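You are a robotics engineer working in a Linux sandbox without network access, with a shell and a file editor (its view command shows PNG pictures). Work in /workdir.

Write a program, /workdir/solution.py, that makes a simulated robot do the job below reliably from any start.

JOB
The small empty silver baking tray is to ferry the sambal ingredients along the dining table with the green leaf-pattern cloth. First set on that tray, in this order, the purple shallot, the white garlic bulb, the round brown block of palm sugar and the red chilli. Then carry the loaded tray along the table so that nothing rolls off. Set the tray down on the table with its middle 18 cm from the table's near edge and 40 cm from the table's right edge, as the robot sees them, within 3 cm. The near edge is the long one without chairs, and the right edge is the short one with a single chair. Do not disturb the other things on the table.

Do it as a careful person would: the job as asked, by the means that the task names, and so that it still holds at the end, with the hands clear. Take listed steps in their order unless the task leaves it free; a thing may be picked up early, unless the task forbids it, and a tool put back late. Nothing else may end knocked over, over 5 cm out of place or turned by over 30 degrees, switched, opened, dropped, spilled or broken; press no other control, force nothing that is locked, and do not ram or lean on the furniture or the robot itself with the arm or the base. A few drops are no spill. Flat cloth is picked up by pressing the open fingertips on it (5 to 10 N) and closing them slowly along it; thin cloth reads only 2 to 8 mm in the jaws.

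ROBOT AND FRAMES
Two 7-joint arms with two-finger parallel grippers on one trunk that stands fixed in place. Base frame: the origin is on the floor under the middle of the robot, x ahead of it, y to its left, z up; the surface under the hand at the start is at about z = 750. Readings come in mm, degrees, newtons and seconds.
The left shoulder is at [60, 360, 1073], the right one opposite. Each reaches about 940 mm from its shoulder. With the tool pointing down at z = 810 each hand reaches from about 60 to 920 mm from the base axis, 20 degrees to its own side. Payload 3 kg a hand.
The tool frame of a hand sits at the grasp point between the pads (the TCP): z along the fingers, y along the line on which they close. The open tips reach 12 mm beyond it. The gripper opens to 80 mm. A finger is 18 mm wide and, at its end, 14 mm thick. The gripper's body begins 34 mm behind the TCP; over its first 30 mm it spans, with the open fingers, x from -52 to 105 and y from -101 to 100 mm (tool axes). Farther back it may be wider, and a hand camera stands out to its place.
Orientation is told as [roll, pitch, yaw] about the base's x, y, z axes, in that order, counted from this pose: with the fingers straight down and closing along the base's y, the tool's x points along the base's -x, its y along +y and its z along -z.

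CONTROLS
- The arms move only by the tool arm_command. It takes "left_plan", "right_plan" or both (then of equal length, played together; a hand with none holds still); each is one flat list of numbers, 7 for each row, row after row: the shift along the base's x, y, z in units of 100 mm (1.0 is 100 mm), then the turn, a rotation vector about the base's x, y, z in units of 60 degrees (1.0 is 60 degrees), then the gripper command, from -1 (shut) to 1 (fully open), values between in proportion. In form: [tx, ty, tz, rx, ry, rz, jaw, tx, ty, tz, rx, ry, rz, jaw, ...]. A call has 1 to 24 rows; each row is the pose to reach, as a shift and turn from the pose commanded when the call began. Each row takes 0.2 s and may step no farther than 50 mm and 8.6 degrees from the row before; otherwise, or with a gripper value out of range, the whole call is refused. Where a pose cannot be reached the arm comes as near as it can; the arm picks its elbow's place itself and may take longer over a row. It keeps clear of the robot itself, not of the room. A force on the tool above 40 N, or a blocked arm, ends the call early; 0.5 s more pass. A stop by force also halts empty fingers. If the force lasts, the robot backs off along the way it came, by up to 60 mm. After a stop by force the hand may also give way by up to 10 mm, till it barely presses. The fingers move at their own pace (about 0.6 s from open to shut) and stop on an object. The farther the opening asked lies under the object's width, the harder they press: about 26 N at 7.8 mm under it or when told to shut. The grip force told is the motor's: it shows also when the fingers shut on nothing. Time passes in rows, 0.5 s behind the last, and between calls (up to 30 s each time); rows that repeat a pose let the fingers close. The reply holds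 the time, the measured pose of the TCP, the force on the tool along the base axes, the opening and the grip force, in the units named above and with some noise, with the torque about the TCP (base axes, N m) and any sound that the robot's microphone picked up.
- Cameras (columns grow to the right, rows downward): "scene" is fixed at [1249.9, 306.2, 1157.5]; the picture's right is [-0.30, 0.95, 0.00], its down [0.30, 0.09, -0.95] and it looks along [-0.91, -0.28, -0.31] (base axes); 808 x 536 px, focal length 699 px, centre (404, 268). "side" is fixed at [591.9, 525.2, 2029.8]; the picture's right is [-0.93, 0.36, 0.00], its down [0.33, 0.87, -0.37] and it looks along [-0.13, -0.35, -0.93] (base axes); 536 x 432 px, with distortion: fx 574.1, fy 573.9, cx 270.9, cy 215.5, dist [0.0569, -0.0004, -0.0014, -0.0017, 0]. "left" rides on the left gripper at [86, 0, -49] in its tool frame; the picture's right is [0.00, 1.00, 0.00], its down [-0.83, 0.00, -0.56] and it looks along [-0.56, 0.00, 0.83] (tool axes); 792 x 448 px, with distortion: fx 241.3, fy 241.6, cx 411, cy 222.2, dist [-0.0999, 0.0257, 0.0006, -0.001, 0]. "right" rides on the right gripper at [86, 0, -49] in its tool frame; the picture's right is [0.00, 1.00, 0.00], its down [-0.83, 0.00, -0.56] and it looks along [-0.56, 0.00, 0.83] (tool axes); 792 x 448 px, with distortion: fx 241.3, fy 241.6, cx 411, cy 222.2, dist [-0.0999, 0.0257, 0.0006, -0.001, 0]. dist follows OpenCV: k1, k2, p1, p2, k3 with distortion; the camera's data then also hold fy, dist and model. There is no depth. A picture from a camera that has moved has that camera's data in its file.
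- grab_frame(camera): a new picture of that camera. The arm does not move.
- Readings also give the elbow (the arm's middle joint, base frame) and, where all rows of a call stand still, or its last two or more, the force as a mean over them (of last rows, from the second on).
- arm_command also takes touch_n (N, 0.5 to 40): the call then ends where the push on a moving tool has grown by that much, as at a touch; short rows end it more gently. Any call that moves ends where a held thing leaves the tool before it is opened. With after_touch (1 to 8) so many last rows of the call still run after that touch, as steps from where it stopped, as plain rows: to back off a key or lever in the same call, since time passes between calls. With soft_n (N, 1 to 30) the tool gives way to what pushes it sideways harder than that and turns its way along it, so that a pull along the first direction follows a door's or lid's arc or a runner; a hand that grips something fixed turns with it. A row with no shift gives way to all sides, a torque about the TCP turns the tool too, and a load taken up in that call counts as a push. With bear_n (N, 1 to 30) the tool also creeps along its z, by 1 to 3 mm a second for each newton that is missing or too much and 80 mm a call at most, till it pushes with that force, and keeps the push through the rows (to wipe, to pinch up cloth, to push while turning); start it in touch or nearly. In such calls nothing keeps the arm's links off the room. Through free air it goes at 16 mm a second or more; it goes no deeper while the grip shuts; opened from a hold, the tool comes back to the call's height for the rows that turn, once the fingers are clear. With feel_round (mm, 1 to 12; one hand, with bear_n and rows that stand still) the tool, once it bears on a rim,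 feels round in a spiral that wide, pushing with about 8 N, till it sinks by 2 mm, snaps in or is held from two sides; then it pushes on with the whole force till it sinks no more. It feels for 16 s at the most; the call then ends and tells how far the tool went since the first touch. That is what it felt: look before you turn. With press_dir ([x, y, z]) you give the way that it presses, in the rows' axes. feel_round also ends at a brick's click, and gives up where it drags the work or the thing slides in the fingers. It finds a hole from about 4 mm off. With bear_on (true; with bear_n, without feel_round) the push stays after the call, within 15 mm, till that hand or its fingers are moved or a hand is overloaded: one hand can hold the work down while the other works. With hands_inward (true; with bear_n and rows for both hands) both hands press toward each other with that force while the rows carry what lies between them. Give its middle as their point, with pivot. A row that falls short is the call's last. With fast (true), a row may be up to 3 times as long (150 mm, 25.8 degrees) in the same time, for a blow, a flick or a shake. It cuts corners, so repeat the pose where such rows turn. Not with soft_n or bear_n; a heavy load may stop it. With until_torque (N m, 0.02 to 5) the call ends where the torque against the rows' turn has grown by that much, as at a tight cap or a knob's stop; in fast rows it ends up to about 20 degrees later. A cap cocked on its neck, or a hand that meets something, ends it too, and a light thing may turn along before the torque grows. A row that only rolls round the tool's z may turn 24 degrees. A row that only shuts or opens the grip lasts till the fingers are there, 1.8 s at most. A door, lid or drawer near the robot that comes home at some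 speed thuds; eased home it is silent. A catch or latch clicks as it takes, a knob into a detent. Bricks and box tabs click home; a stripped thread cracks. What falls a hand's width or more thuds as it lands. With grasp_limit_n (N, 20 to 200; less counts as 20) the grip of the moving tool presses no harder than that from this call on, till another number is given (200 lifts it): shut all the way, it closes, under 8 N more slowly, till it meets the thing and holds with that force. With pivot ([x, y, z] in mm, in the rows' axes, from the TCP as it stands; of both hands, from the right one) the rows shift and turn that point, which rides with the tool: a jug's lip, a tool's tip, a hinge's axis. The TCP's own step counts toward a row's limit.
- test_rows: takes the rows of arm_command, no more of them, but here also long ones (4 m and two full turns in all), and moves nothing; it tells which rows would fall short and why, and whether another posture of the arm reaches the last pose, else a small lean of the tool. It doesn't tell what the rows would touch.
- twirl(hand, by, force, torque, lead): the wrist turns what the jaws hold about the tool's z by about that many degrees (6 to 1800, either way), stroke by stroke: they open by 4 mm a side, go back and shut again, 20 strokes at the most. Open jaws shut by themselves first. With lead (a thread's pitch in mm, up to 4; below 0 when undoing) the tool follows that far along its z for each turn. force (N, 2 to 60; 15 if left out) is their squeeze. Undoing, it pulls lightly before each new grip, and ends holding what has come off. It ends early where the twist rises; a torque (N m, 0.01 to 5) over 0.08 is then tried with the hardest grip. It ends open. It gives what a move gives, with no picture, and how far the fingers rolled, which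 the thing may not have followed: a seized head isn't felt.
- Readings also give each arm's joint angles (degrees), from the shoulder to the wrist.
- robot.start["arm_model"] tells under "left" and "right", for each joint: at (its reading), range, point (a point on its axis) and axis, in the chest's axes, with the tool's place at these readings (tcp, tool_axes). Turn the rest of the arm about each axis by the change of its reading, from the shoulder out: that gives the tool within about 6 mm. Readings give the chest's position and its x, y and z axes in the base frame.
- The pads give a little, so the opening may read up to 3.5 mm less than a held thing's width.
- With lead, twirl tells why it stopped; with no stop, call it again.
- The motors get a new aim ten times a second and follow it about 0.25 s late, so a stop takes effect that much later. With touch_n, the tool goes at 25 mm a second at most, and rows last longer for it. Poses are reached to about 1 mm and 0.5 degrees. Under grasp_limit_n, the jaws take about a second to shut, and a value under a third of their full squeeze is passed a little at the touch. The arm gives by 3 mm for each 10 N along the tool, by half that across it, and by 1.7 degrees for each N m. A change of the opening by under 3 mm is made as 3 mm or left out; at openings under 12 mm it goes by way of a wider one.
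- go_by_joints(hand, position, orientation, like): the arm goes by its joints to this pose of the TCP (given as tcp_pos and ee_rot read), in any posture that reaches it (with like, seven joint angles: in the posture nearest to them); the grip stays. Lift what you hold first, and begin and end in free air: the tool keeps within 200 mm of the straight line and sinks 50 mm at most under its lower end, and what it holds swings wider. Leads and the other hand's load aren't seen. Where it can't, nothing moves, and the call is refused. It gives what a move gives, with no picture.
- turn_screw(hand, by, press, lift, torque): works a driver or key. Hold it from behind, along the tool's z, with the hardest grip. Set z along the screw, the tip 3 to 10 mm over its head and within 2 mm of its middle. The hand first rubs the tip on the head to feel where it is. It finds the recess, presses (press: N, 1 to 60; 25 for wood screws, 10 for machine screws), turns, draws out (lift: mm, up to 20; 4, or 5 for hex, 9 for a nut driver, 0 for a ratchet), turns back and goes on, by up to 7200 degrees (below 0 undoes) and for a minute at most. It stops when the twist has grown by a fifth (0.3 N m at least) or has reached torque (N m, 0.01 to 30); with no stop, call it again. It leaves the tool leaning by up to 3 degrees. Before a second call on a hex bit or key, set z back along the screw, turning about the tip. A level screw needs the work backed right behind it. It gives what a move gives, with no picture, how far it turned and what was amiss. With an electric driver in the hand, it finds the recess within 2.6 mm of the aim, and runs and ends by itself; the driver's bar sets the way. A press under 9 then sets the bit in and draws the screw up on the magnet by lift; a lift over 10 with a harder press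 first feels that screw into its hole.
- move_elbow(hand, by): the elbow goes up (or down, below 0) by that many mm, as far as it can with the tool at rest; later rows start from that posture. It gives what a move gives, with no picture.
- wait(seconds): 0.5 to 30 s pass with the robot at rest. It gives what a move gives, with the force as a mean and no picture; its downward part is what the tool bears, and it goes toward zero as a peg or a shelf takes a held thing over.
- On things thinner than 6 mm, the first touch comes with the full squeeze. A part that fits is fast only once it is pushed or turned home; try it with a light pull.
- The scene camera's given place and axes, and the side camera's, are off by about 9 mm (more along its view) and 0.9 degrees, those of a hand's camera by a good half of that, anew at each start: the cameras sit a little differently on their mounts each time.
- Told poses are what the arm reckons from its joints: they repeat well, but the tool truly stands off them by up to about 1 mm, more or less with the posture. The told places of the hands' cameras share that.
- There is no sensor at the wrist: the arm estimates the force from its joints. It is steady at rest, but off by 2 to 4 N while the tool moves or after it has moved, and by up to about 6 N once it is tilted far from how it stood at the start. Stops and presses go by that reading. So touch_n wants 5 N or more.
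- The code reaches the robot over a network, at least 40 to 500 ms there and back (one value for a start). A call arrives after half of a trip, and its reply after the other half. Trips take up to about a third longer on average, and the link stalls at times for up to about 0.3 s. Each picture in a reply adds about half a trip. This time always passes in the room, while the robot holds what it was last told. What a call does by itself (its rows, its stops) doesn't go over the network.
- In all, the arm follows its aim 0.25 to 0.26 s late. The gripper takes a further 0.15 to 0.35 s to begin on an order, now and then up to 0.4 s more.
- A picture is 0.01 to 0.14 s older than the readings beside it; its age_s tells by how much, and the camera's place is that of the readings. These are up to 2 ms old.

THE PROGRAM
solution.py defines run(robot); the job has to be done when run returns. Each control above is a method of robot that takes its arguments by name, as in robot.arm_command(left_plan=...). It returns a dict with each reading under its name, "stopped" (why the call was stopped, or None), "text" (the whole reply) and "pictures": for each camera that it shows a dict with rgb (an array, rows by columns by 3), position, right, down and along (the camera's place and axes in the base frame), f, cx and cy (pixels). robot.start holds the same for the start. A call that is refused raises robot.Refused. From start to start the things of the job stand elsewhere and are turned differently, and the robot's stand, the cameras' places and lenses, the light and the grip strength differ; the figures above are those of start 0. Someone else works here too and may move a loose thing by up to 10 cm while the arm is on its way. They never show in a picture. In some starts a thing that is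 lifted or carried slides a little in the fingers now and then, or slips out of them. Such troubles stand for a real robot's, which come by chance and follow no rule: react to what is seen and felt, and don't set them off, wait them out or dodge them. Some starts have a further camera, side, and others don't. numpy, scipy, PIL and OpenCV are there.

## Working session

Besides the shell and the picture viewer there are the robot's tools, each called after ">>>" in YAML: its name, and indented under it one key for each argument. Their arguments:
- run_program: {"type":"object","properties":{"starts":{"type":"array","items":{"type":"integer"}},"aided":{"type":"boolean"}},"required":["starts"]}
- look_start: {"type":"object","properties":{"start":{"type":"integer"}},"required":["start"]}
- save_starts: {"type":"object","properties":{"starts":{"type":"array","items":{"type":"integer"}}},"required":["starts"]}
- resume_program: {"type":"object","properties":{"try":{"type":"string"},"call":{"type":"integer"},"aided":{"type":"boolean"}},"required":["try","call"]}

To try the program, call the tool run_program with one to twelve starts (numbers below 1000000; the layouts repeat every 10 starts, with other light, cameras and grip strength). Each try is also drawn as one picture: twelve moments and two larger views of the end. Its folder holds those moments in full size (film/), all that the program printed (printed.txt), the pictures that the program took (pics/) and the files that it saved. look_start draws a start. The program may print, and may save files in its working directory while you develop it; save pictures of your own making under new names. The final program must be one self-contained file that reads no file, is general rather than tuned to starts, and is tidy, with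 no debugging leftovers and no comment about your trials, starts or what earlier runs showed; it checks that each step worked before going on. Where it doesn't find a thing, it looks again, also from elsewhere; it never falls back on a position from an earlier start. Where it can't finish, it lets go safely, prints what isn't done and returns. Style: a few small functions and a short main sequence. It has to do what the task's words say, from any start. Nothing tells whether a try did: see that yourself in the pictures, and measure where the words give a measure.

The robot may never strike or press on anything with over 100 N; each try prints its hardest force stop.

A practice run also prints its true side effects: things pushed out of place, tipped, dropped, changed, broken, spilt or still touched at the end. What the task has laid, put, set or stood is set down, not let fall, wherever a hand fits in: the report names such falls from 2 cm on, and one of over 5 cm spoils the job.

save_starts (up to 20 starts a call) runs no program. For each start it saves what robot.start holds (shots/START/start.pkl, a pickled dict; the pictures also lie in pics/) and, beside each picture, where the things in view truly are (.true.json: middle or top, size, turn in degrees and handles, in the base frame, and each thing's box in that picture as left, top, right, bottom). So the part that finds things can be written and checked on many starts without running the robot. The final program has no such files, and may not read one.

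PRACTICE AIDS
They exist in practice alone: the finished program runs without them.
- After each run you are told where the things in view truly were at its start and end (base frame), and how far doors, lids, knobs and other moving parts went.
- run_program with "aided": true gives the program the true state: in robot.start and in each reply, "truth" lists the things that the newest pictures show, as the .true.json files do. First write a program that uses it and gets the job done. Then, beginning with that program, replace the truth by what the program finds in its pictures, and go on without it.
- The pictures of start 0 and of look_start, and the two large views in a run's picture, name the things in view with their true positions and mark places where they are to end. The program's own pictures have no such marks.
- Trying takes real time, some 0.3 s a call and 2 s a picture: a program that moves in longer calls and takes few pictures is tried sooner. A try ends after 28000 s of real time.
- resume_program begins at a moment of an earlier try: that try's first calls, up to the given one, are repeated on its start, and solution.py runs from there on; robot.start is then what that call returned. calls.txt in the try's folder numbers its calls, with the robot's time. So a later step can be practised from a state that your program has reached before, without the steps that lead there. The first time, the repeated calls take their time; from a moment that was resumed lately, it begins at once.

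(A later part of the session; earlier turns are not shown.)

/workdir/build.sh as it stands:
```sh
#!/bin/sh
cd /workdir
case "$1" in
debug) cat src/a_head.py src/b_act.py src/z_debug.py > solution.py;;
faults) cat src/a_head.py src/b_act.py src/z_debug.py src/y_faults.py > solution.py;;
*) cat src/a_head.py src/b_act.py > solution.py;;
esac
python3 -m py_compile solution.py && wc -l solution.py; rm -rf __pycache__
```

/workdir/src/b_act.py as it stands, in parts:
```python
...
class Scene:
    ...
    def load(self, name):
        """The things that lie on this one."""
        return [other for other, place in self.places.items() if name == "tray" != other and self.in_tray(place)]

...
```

View /workdir/runs/024_start41730/film.png

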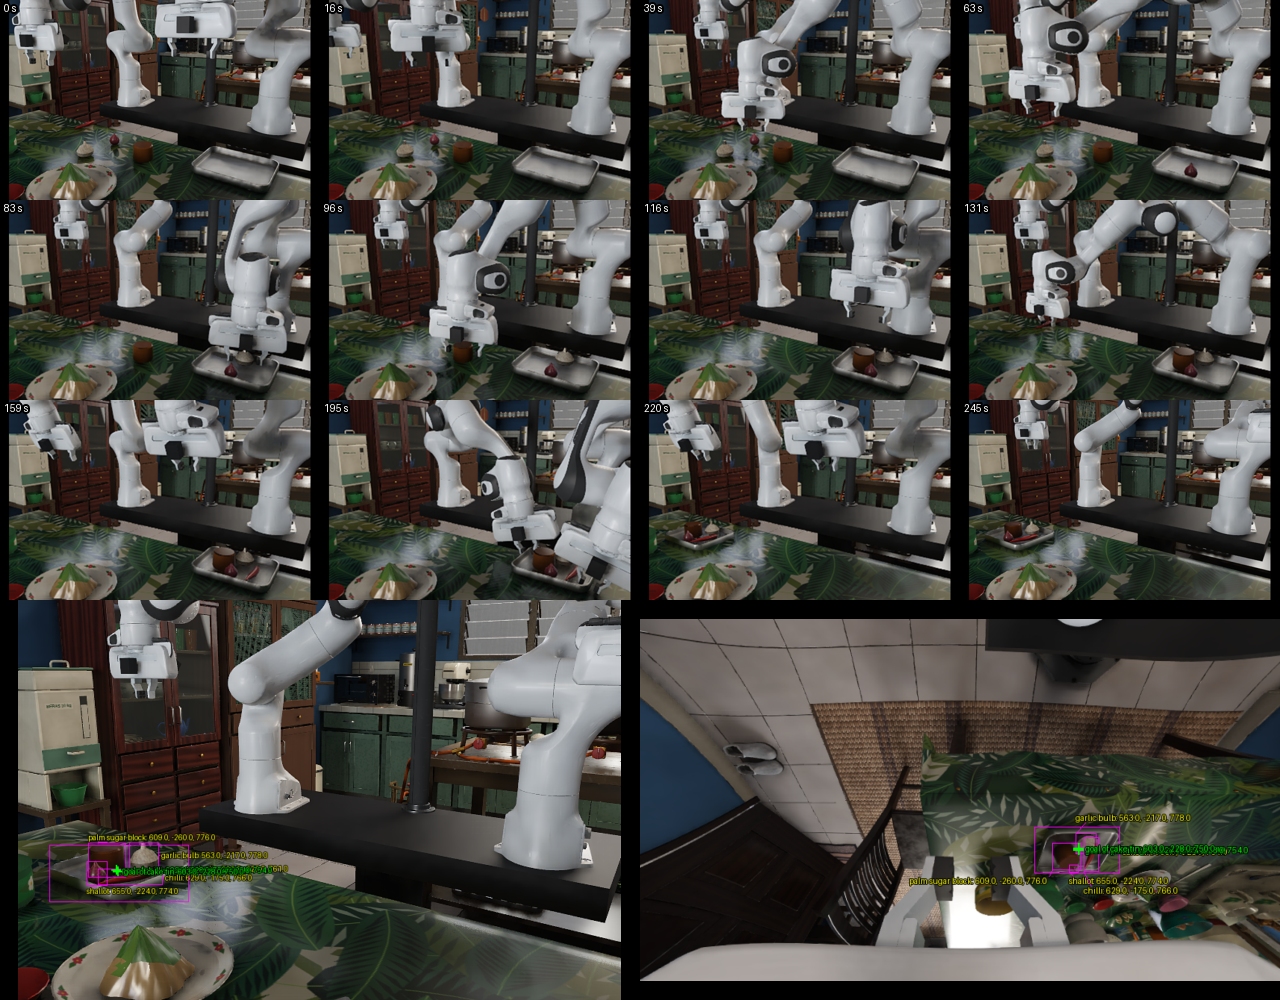

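```bash
cd /workdir && python3 - <<'EOF'
import cv2, numpy as np, json, glob
d='runs/024_start41730/pics/'
def crop(name, pt, r=70):
    im=cv2.imread(d+name+'.png'); j=json.load(open(d+name+'.json'))
    s=(np.array(pt)-j['position']); p=np.array([s@j['right'],s@j['down'],s@j['along']])
    x,y=p[:2]/p[2]; k=1+j['dist'][0]*(x*x+y*y)+j['dist'][1]*(x*x+y*y)**2
    u,v=int(x*k*j['f']+j['cx']),int(y*k*j['f']+j['cy'])
    R=int(r*j['f']/p[2]*1.6)
    im=cv2.copyMakeBorder(im,400,400,400,400,0)
    c=cv2.resize(im[v+400-R:v+400+R,u+400-R:u+400+R],(420,420),interpolation=cv2.INTER_CUBIC)
    c=(255*(c/255)**0.7).astype(np.uint8)
    cv2.putText(c,name,(5,20),0,0.6,(0,255,255),2); return c
try:
    a=[crop('083_left',(478,-249,758)),crop('085_left',(478,-249,758)),crop('100_left',(510,410,762))]
    b=[crop('107_left',(493,358,762),80),crop('125_left',(493,358,762),80),crop('143_left' if 0 else '150_right',(606,-228,762),80)]
    cv2.imwrite('dev/m2.png',np.vstack([np.hstack(a),np.hstack(b)]))
except Exception as e: print(e, open(d+'083_left.json').read())
EOF
```

```text
(no output)
```

View /workdir/dev/m2.png

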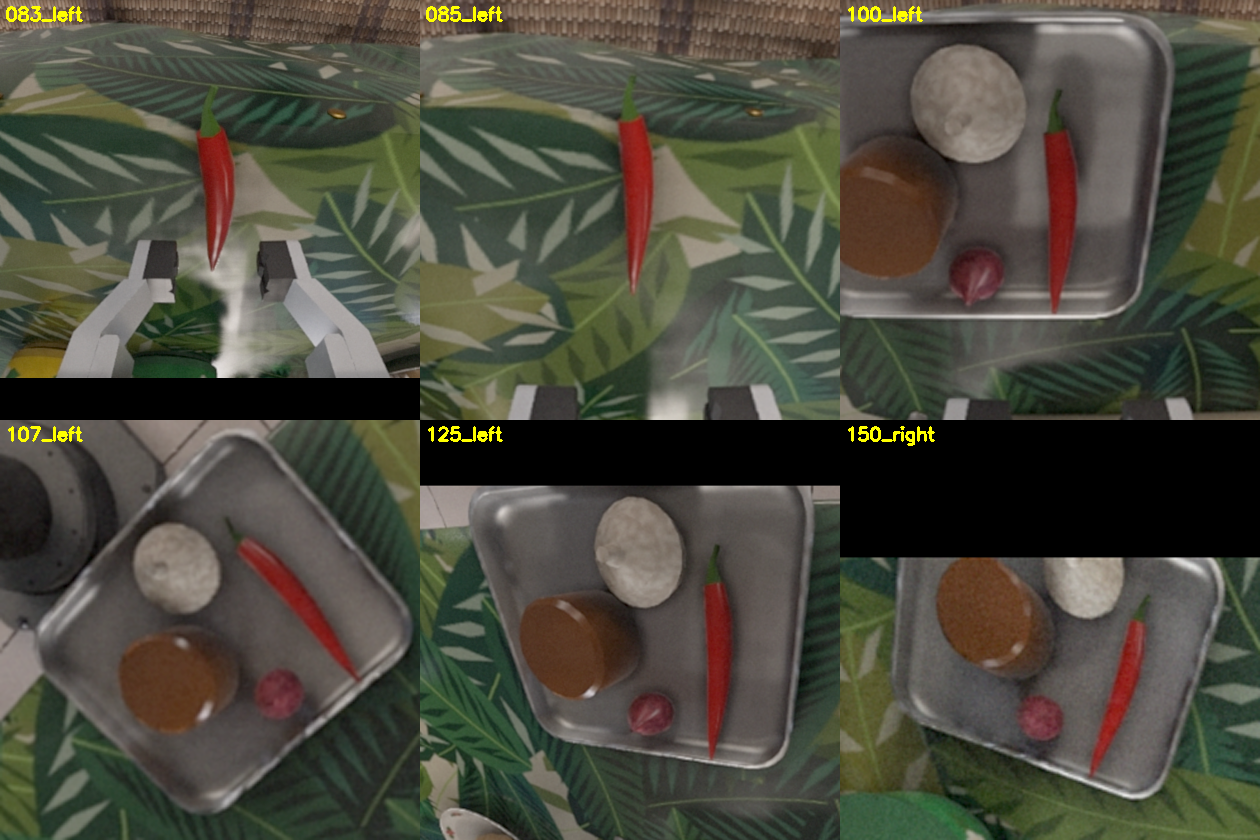

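```bash
cd /workdir && cp solution.py dev/solution_final_v5.py && ./build.sh debug
```

```text
921 solution.py
```

>>> run_program:
  starts: [41730]
  aided: true

```text
start 41730: the program ran to its end; ended at 245 s after 132 calls; force stops 0; side effects: none; picture: runs/025_start41730/film.png
truly, at the start (base frame, mm): shallot middle [540.0, -33.0, 770.0], turned -61.0 degrees; cake tin top [493.0, 358.0, 754.0], turned -90.0 degrees; garlic bulb middle [655.0, -44.0, 774.0], turned 148.0 degrees; palm sugar block middle [573.0, 110.0, 772.0], turned 137.0 degrees; chilli middle [478.0, -249.0, 758.0], turned 11.0 degrees; cake tin middle [493.0, 358.0, 761.0], turned -90.0 degrees; dining table top [850.0, 72.0, 750.0], turned -90.0 degrees; tiffin lid middle [800.0, -290.0, 833.0], turned -90.0 degrees; tiffin tin middle [800.0, -290.0, 780.0], turned -90.0 degrees; tiffin tin middle [800.0, -435.0, 780.0], turned -90.0 degrees; table spoon middle [780.0, 250.0, 752.0], turned -30.0 degrees; tea spoon middle [745.0, 410.0, 756.0], turned -65.0 degrees; sauce dish middle [920.0, -120.0, 761.0], turned -90.0 degrees; nasi lemak packet middle [801.0, 79.0, 773.0]; melamine plate middle [800.0, 80.0, 761.0], turned -90.0 degrees; sauce dish middle [910.0, -10.0, 761.0], turned -90.0 degrees
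truly, at the end (base frame, mm): shallot middle [656.0, -218.0, 774.0], turned -76.0 degrees; cake tin top [607.0, -226.0, 754.0], turned -90.0 degrees; garlic bulb middle [564.0, -214.0, 778.0], turned 134.0 degrees; palm sugar block middle [610.0, -257.0, 776.0], turned 139.0 degrees; chilli middle [624.0, -168.0, 762.0], turned 5.0 degrees; cake tin middle [607.0, -226.0, 761.0], turned -90.0 degrees; dining table top [850.0, 72.0, 750.0], turned -90.0 degrees
```

```bash
cd /workdir && ./build.sh && cmp solution.py dev/solution_final_v5.py && grep -n -i -E "chilli|tray #" runs/025_start41730/log.txt | cut -c1-220; grep -A14 "PLAN chilli" runs/025_start41730/log.txt | cut -c1-200; echo; grep -h "PLAN chilli" runs/021_*/log.txt | cut -c1-220
```

```text
826 solution.py
1:[18]   locate tray #0+12 True [495.2 358.  750.   90.7] q [0.12, 0.17, 0.59] err [2.2 0. ] 
5:[18]   locate chilli #0+12 True [ 466.6 -250.9  750.     1.5] q [0.15, 0.62] err [-11.4  -1.9] 
14:[51]   locate tray #14+1 True [498.2 359.1 750.   88.2] q [0.61] err [5.2 1.1] 
28:[79]   locate tray #18+1 True [497.4 358.5 750.   90.2] q [0.39, 0.25, 0.39, 0.39] err [4.4 0.5] 
42:[103]   locate tray #22+1 True [494.2 358.5 750.   90.5] q [0.45, 0.43, 0.27, 0.3] err [1.2 0.5] 
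48:[111] PLAN chilli 2.7 (('left',), ((0, 0, 14.5),), (0,), 0, 0) [ 466.6 -250.9  764.5    0.     0.     1.5] [494.6 410.  768.5   0.    0.    0.7] destinations 5.5s
49:[123]   locate chilli #24+1 True [ 463.8 -250.4  750.     3.2] q [0.82] err [-14.2  -1.4] 
50:[125]   locate chilli #25+1 True [ 462.1 -250.3  750.     6.6] q [0.65] err [-15.9  -1.3] 
53:[134] TAKE chilli True
54:[134]    TRUTH chilli [478.0, -248.0, 758.0] -> [510.0, 396.0, 836.0] tilt 0
56:[140]    TRUTH chilli [510.0, 396.0, 836.0] -> [510.0, 411.0, 819.0] tilt 0
58:[141]   locate tray #26+1 True [498.2 358.3 750.   89.1] q [0.53, 0.13, 0.41, 0.53] err [5.2 0.3] 
59:[141]    TRUTH chilli [510.0, 411.0, 819.0] -> [511.0, 410.0, 771.0] tilt 0
61:[147]    TRUTH chilli [511.0, 410.0, 771.0] -> [510.0, 411.0, 762.0] tilt 0
64:[149] BRING chilli True
65:[153]   locate chilli #27+1 True [500.4 410.9 754.   -2.4] q [0.79] err [-9.6 -0.1] 
66:[175]   locate tray #28+12 True [496.4 358.  750.   90.1] q [0.62] err [3.4 0. ] 
70:[175]   locate chilli #28+12 True [500.1 410.6 754.   -1.8] q [0.64] err [-9.9 -0.4] 
73:[186]   locate tray #40+2 True [496.  358.3 750.   90.2] q [0.7] err [3.  0.3] 
85:[196]    TRUTH chilli [511.0, 412.0, 763.0] -> [577.0, 68.0, 794.0] tilt 2
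93:[202]    TRUTH chilli [577.0, 68.0, 794.0] -> [624.0, -174.0, 793.0] tilt 2
101:[206]    TRUTH chilli [624.0, -174.0, 793.0] -> [624.0, -175.0, 764.0] tilt 1
111:[210]    TRUTH chilli [624.0, -175.0, 764.0] -> [624.0, -168.0, 762.0] tilt 0
115:[214]   locate tray #42+2 True [ 608.3 -225.6  750.    90. ] q [0.77] err [1.3 0.4] 
117:[235]   locate tray #44+12 True [ 607.8 -226.2  750.    90. ] q [0.6] err [ 0.8 -0.2] 
121:[235]   locate chilli #44+12 True [ 613.6 -168.9  754.    -2. ] q [0.63] err [-10.4  -0.9] 
[111] PLAN chilli 2.7 (('left',), ((0, 0, 14.5),), (0,), 0, 0) [ 466.6 -250.9  764.5    0.     0.     1.5] [494.6 410.  768.5   0.    0.    0.7] destinations 5.5s
[123]   locate chilli #24+1 True [ 463.8 -250.4  750.     3.2] q [0.82] err [-14.2  -1.4] 
[125]   locate chilli #25+1 True [ 462.1 -250.3  750.     6.6] q [0.65] err [-15.9  -1.3] 
[131]    lower left -2.0 touch [[0.0, -0.3, 0.4]]
[132]      . left [461.8, -249.8, 763.3] [-0.3, -0.1, 6.6] open 12.9 F [0.0, -0.5, -0.9] grip 19.7 
[134] TAKE chilli True
[134]    TRUTH chilli [478.0, -248.0, 758.0] -> [510.0, 396.0, 836.0] tilt 0
[134]      . left [494.3, 395.5, 842.0] [0.0, 0.2, 1.1] open 12.9 F [-0.4, 0.1, 0.9] grip 19.2 
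[140]    TRUTH chilli [510.0, 396.0, 836.0] -> [510.0, 411.0, 819.0] tilt 0
[140]      . left [494.1, 410.2, 824.3] [0.2, -0.1, 0.5] open 12.9 F [-1.2, 0.1, 1.7] grip 19.5 
[141]   locate tray #26+1 True [498.2 358.3 750.   89.1] q [0.53, 0.13, 0.41, 0.53] err [5.2 0.3] 
[141]    TRUTH chilli [510.0, 411.0, 819.0] -> [511.0, 410.0, 771.0] tilt 0
[141]      . left [494.6, 409.6, 777.1] [0.2, -0.2, 0.5] open 12.9 F [1.0, 0.1, 1.8] grip 19.2 
[147]    TRUTH chilli [511.0, 410.0, 771.0] -> [510.0, 411.0, 762.0] tilt 0
[147]      . left [494.2, 410.9, 767.5] [0.2, -0.2, 0.5] open 12.9 F [1.1, -0.4, 1.2] grip 19.1 touch

[118] PLAN chilli 3.5 (('left',), ((0, 0, 14.5),), (0,), 0, 0) [ 470.2 -249.4  764.2    0.     0.     2.5] [495.8 411.7 768.2   0.    0.    0.1] destinations 6.6s
[95] PLAN chilli 1.4 (('left',), ((0, 0, 14.5),), (0,), 0, 0) [422.6 -88.5 763.8   0.    0.    9.1] [473.5 194.8 767.8   0.    0.   -0. ] destinations 1.0s
[102] PLAN chilli 5.0 (('right',), ((0, 0, 14.5),), (0,), 0, 0) [ 662.1 -229.5  764.2    0.     0.    62.8] [578.8 194.6 768.2   0.    0.    0.2] destinations 1.1s
[102] PLAN chilli 5.8 (('right',), ((0, 0, 14.5),), (0,), 0, 180) [ 614.6 -208.5  763.9    0.     0.   -34.7] [539.3 173.3 767.9   0.    0.   -0. ] destinations 1.0s
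[136] PLAN chilli 5.2 (('left',), ((0, 0, 14.5),), (0,), 0, 0) [630.8 -96.5 763.7   0.    0.   42.3] [506.9 344.5 767.7   0.    0.    0.3] destinations 6.2s
[140] PLAN chilli 5.3 (('left',), ((0, 0, 14.5),), (0,), 0, 0) [652.7 -13.  765.4   0.    0.  -91.7] [490.5 375.5 769.4   0.    0.    0. ] destinations 6.7s
[109] PLAN chilli 3.0 (('right',), ((0, 0, 14.5),), (0,), 0, 180) [ 778.2 -136.   764.2    0.     0.   -37.2] [499.9 229.3 768.2   0.    0.   -0.1] destinations 1.0s
[119] PLAN chilli 20.8 (('right',), ((0, 0, 14.5),), (0,), 0, 180) [737.1 -99.4 764.8   0.    0.   37.6] [ 488.2 -150.   764.8    0.     0.     7.6] halfway 6.7s
[162] PLAN chilli 4.7 (('left',), ((0, 0, 14.5),), (0,), 0, 180) [530.8 -99.  764.8   0.    0.   32.5] [513.2 394.7 768.8   0.    0.    0.6] destinations 6.6s
[104] PLAN chilli 6.8 (('right',), ((0, 0, 14.5),), (0,), 0, 0) [ 497.2 -314.8  763.2    0.     0.    82.9] [510.9 223.  767.2   0.    0.    0.3] destinations 1.0s
[109] PLAN chilli 25.8 (('left',), ((0, 0, 15.3),), (0,), -8, 0) [ 634.9 -171.   764.2    0.    -8.   -64.8] [454.5 392.2 768.2   0.   -8.   -0.2] destinations 6.7s
```

>>> run_program:
  starts: [120,2345,77777,480009]

```text
start 120: the program ran to its end; ended at 215 s after 134 calls; force stops 0; side effects: none; picture: runs/026_start120/film.png
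truly, at the start (base frame, mm): shallot middle [540.0, -33.0, 770.0], turned -61.0 degrees; cake tin top [493.0, 358.0, 754.0], turned -90.0 degrees; garlic bulb middle [655.0, -44.0, 774.0], turned 148.0 degrees; palm sugar block middle [573.0, 110.0, 772.0], turned 137.0 degrees; chilli middle [478.0, -249.0, 758.0], turned 11.0 degrees; cake tin middle [493.0, 358.0, 761.0], turned -90.0 degrees; dining table top [850.0, 72.0, 750.0], turned -90.0 degrees; table spoon middle [780.0, 250.0, 752.0], turned -30.0 degrees; nasi lemak packet middle [801.0, 79.0, 773.0]; melamine plate middle [800.0, 80.0, 761.0], turned -90.0 degrees; tea spoon middle [745.0, 410.0, 756.0], turned -65.0 degrees; sugar bowl middle [900.0, 260.0, 771.0], turned -90.0 degrees; tiffin lid middle [800.0, -290.0, 833.0], turned -90.0 degrees; coffee cup middle [856.0, 440.0, 789.0], turned 180.0 degrees; tea spoon middle [745.0, 520.0, 756.0], turned -65.0 degrees; tiffin tin middle [800.0, -290.0, 780.0], turned -90.0 degrees
truly, at the end (base frame, mm): shallot middle [653.0, -226.0, 774.0], turned -77.0 degrees; cake tin top [606.0, -229.0, 754.0], turned -90.0 degrees; garlic bulb middle [563.0, -219.0, 778.0], turned 147.0 degrees; palm sugar block middle [607.0, -263.0, 776.0], turned 121.0 degrees; chilli middle [620.0, -177.0, 762.0], turned 7.0 degrees; cake tin middle [606.0, -229.0, 761.0], turned -90.0 degrees; dining table top [850.0, 72.0, 750.0], turned -90.0 degrees

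start 2345: the program ran to its end; ended at 260 s after 135 calls; force stops 0; side effects: none; picture: runs/026_start2345/film.png
truly, at the start (base frame, mm): shallot middle [572.0, 29.0, 770.0], turned -78.0 degrees; cake tin top [489.0, 323.0, 754.0], turned -90.0 degrees; garlic bulb middle [513.0, -338.0, 774.0], turned -138.0 degrees; palm sugar block middle [600.0, 151.0, 772.0], turned -163.0 degrees; chilli middle [654.0, -25.0, 758.0], turned -83.0 degrees; cake tin middle [489.0, 323.0, 761.0], turned -90.0 degrees; dining table top [850.0, 22.0, 750.0], turned -90.0 degrees; tiffin lid middle [800.0, -340.0, 833.0], turned -90.0 degrees; tiffin tin middle [800.0, -340.0, 780.0], turned -90.0 degrees; tea spoon middle [745.0, 360.0, 756.0], turned -65.0 degrees; table spoon middle [780.0, 200.0, 752.0], turned -30.0 degrees; tiffin tin middle [800.0, -485.0, 780.0], turned -90.0 degrees
truly, at the end (base frame, mm): shallot middle [657.0, -271.0, 774.0], turned -97.0 degrees; cake tin top [606.0, -276.0, 754.0], turned -90.0 degrees; garlic bulb middle [562.0, -265.0, 778.0], turned -152.0 degrees; palm sugar block middle [611.0, -310.0, 776.0], turned -175.0 degrees; chilli middle [616.0, -223.0, 762.0], turned 8.0 degrees; cake tin middle [606.0, -276.0, 761.0], turned -90.0 degrees; dining table top [850.0, 22.0, 750.0], turned -90.0 degrees

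start 77777: the program ran to its end; ended at 253 s after 150 calls; force stops 0; side effects: none; picture: runs/026_start77777/film.png
truly, at the start (base frame, mm): shallot middle [484.0, 204.0, 770.0], turned -137.0 degrees; cake tin top [512.0, 343.0, 754.0], turned -90.0 degrees; garlic bulb middle [573.0, -202.0, 774.0], turned 96.0 degrees; palm sugar block middle [476.0, 31.0, 772.0], turned -108.0 degrees; chilli middle [730.0, -109.0, 758.0], turned -137.0 degrees; cake tin middle [512.0, 343.0, 761.0], turned -90.0 degrees; dining table top [800.0, 73.0, 750.0], turned -90.0 degrees; table spoon middle [730.0, 250.0, 752.0], turned -30.0 degrees; nasi lemak packet middle [751.0, 79.0, 773.0]; melamine plate middle [750.0, 80.0, 761.0], turned -90.0 degrees; tea spoon middle [695.0, 410.0, 756.0], turned -65.0 degrees; sugar bowl middle [850.0, 260.0, 771.0], turned -90.0 degrees; coffee cup middle [806.0, 440.0, 789.0], turned 180.0 degrees; tiffin lid middle [750.0, -290.0, 833.0], turned -90.0 degrees; tea spoon middle [695.0, 520.0, 756.0], turned -65.0 degrees; tiffin tin middle [750.0, -290.0, 780.0], turned -90.0 degrees
truly, at the end (base frame, mm): shallot middle [607.0, -224.0, 774.0], turned 177.0 degrees; cake tin top [559.0, -229.0, 754.0], turned -90.0 degrees; garlic bulb middle [514.0, -218.0, 778.0], turned 91.0 degrees; palm sugar block middle [562.0, -261.0, 776.0], turned -123.0 degrees; chilli middle [542.0, -179.0, 762.0], turned -173.0 degrees; cake tin middle [559.0, -229.0, 761.0], turned -90.0 degrees; dining table top [800.0, 73.0, 750.0], turned -90.0 degrees

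start 480009: the program ran to its end; ended at 237 s after 131 calls; force stops 0; side effects: none; picture: runs/026_start480009/film.png
truly, at the start (base frame, mm): shallot middle [524.0, 160.0, 770.0], turned -67.0 degrees; cake tin top [451.0, 341.0, 754.0], turned -90.0 degrees; garlic bulb middle [533.0, -37.0, 774.0], turned -41.0 degrees; palm sugar block middle [538.0, 56.0, 772.0], turned 125.0 degrees; chilli middle [634.0, -173.0, 758.0], turned -104.0 degrees; cake tin middle [451.0, 341.0, 761.0], turned -90.0 degrees; dining table top [800.0, 122.0, 750.0], turned -90.0 degrees; tiffin lid middle [750.0, -240.0, 833.0], turned -90.0 degrees; table spoon middle [730.0, 300.0, 752.0], turned -30.0 degrees; nasi lemak packet middle [751.0, 129.0, 773.0]; tea spoon middle [695.0, 460.0, 756.0], turned -65.0 degrees; tiffin tin middle [750.0, -240.0, 780.0], turned -90.0 degrees; melamine plate middle [750.0, 130.0, 761.0], turned -90.0 degrees; sugar bowl middle [850.0, 310.0, 771.0], turned -90.0 degrees; tiffin tin middle [750.0, -385.0, 780.0], turned -90.0 degrees; coffee cup middle [806.0, 490.0, 789.0], turned 180.0 degrees
truly, at the end (base frame, mm): shallot middle [607.0, -178.0, 774.0], turned -83.0 degrees; cake tin top [558.0, -180.0, 754.0], turned -90.0 degrees; garlic bulb middle [516.0, -170.0, 778.0], turned -71.0 degrees; palm sugar block middle [561.0, -214.0, 776.0], turned 125.0 degrees; chilli middle [558.0, -127.0, 762.0], turned 4.0 degrees; cake tin middle [558.0, -180.0, 761.0], turned -90.0 degrees; dining table top [800.0, 122.0, 750.0], turned -90.0 degrees
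```

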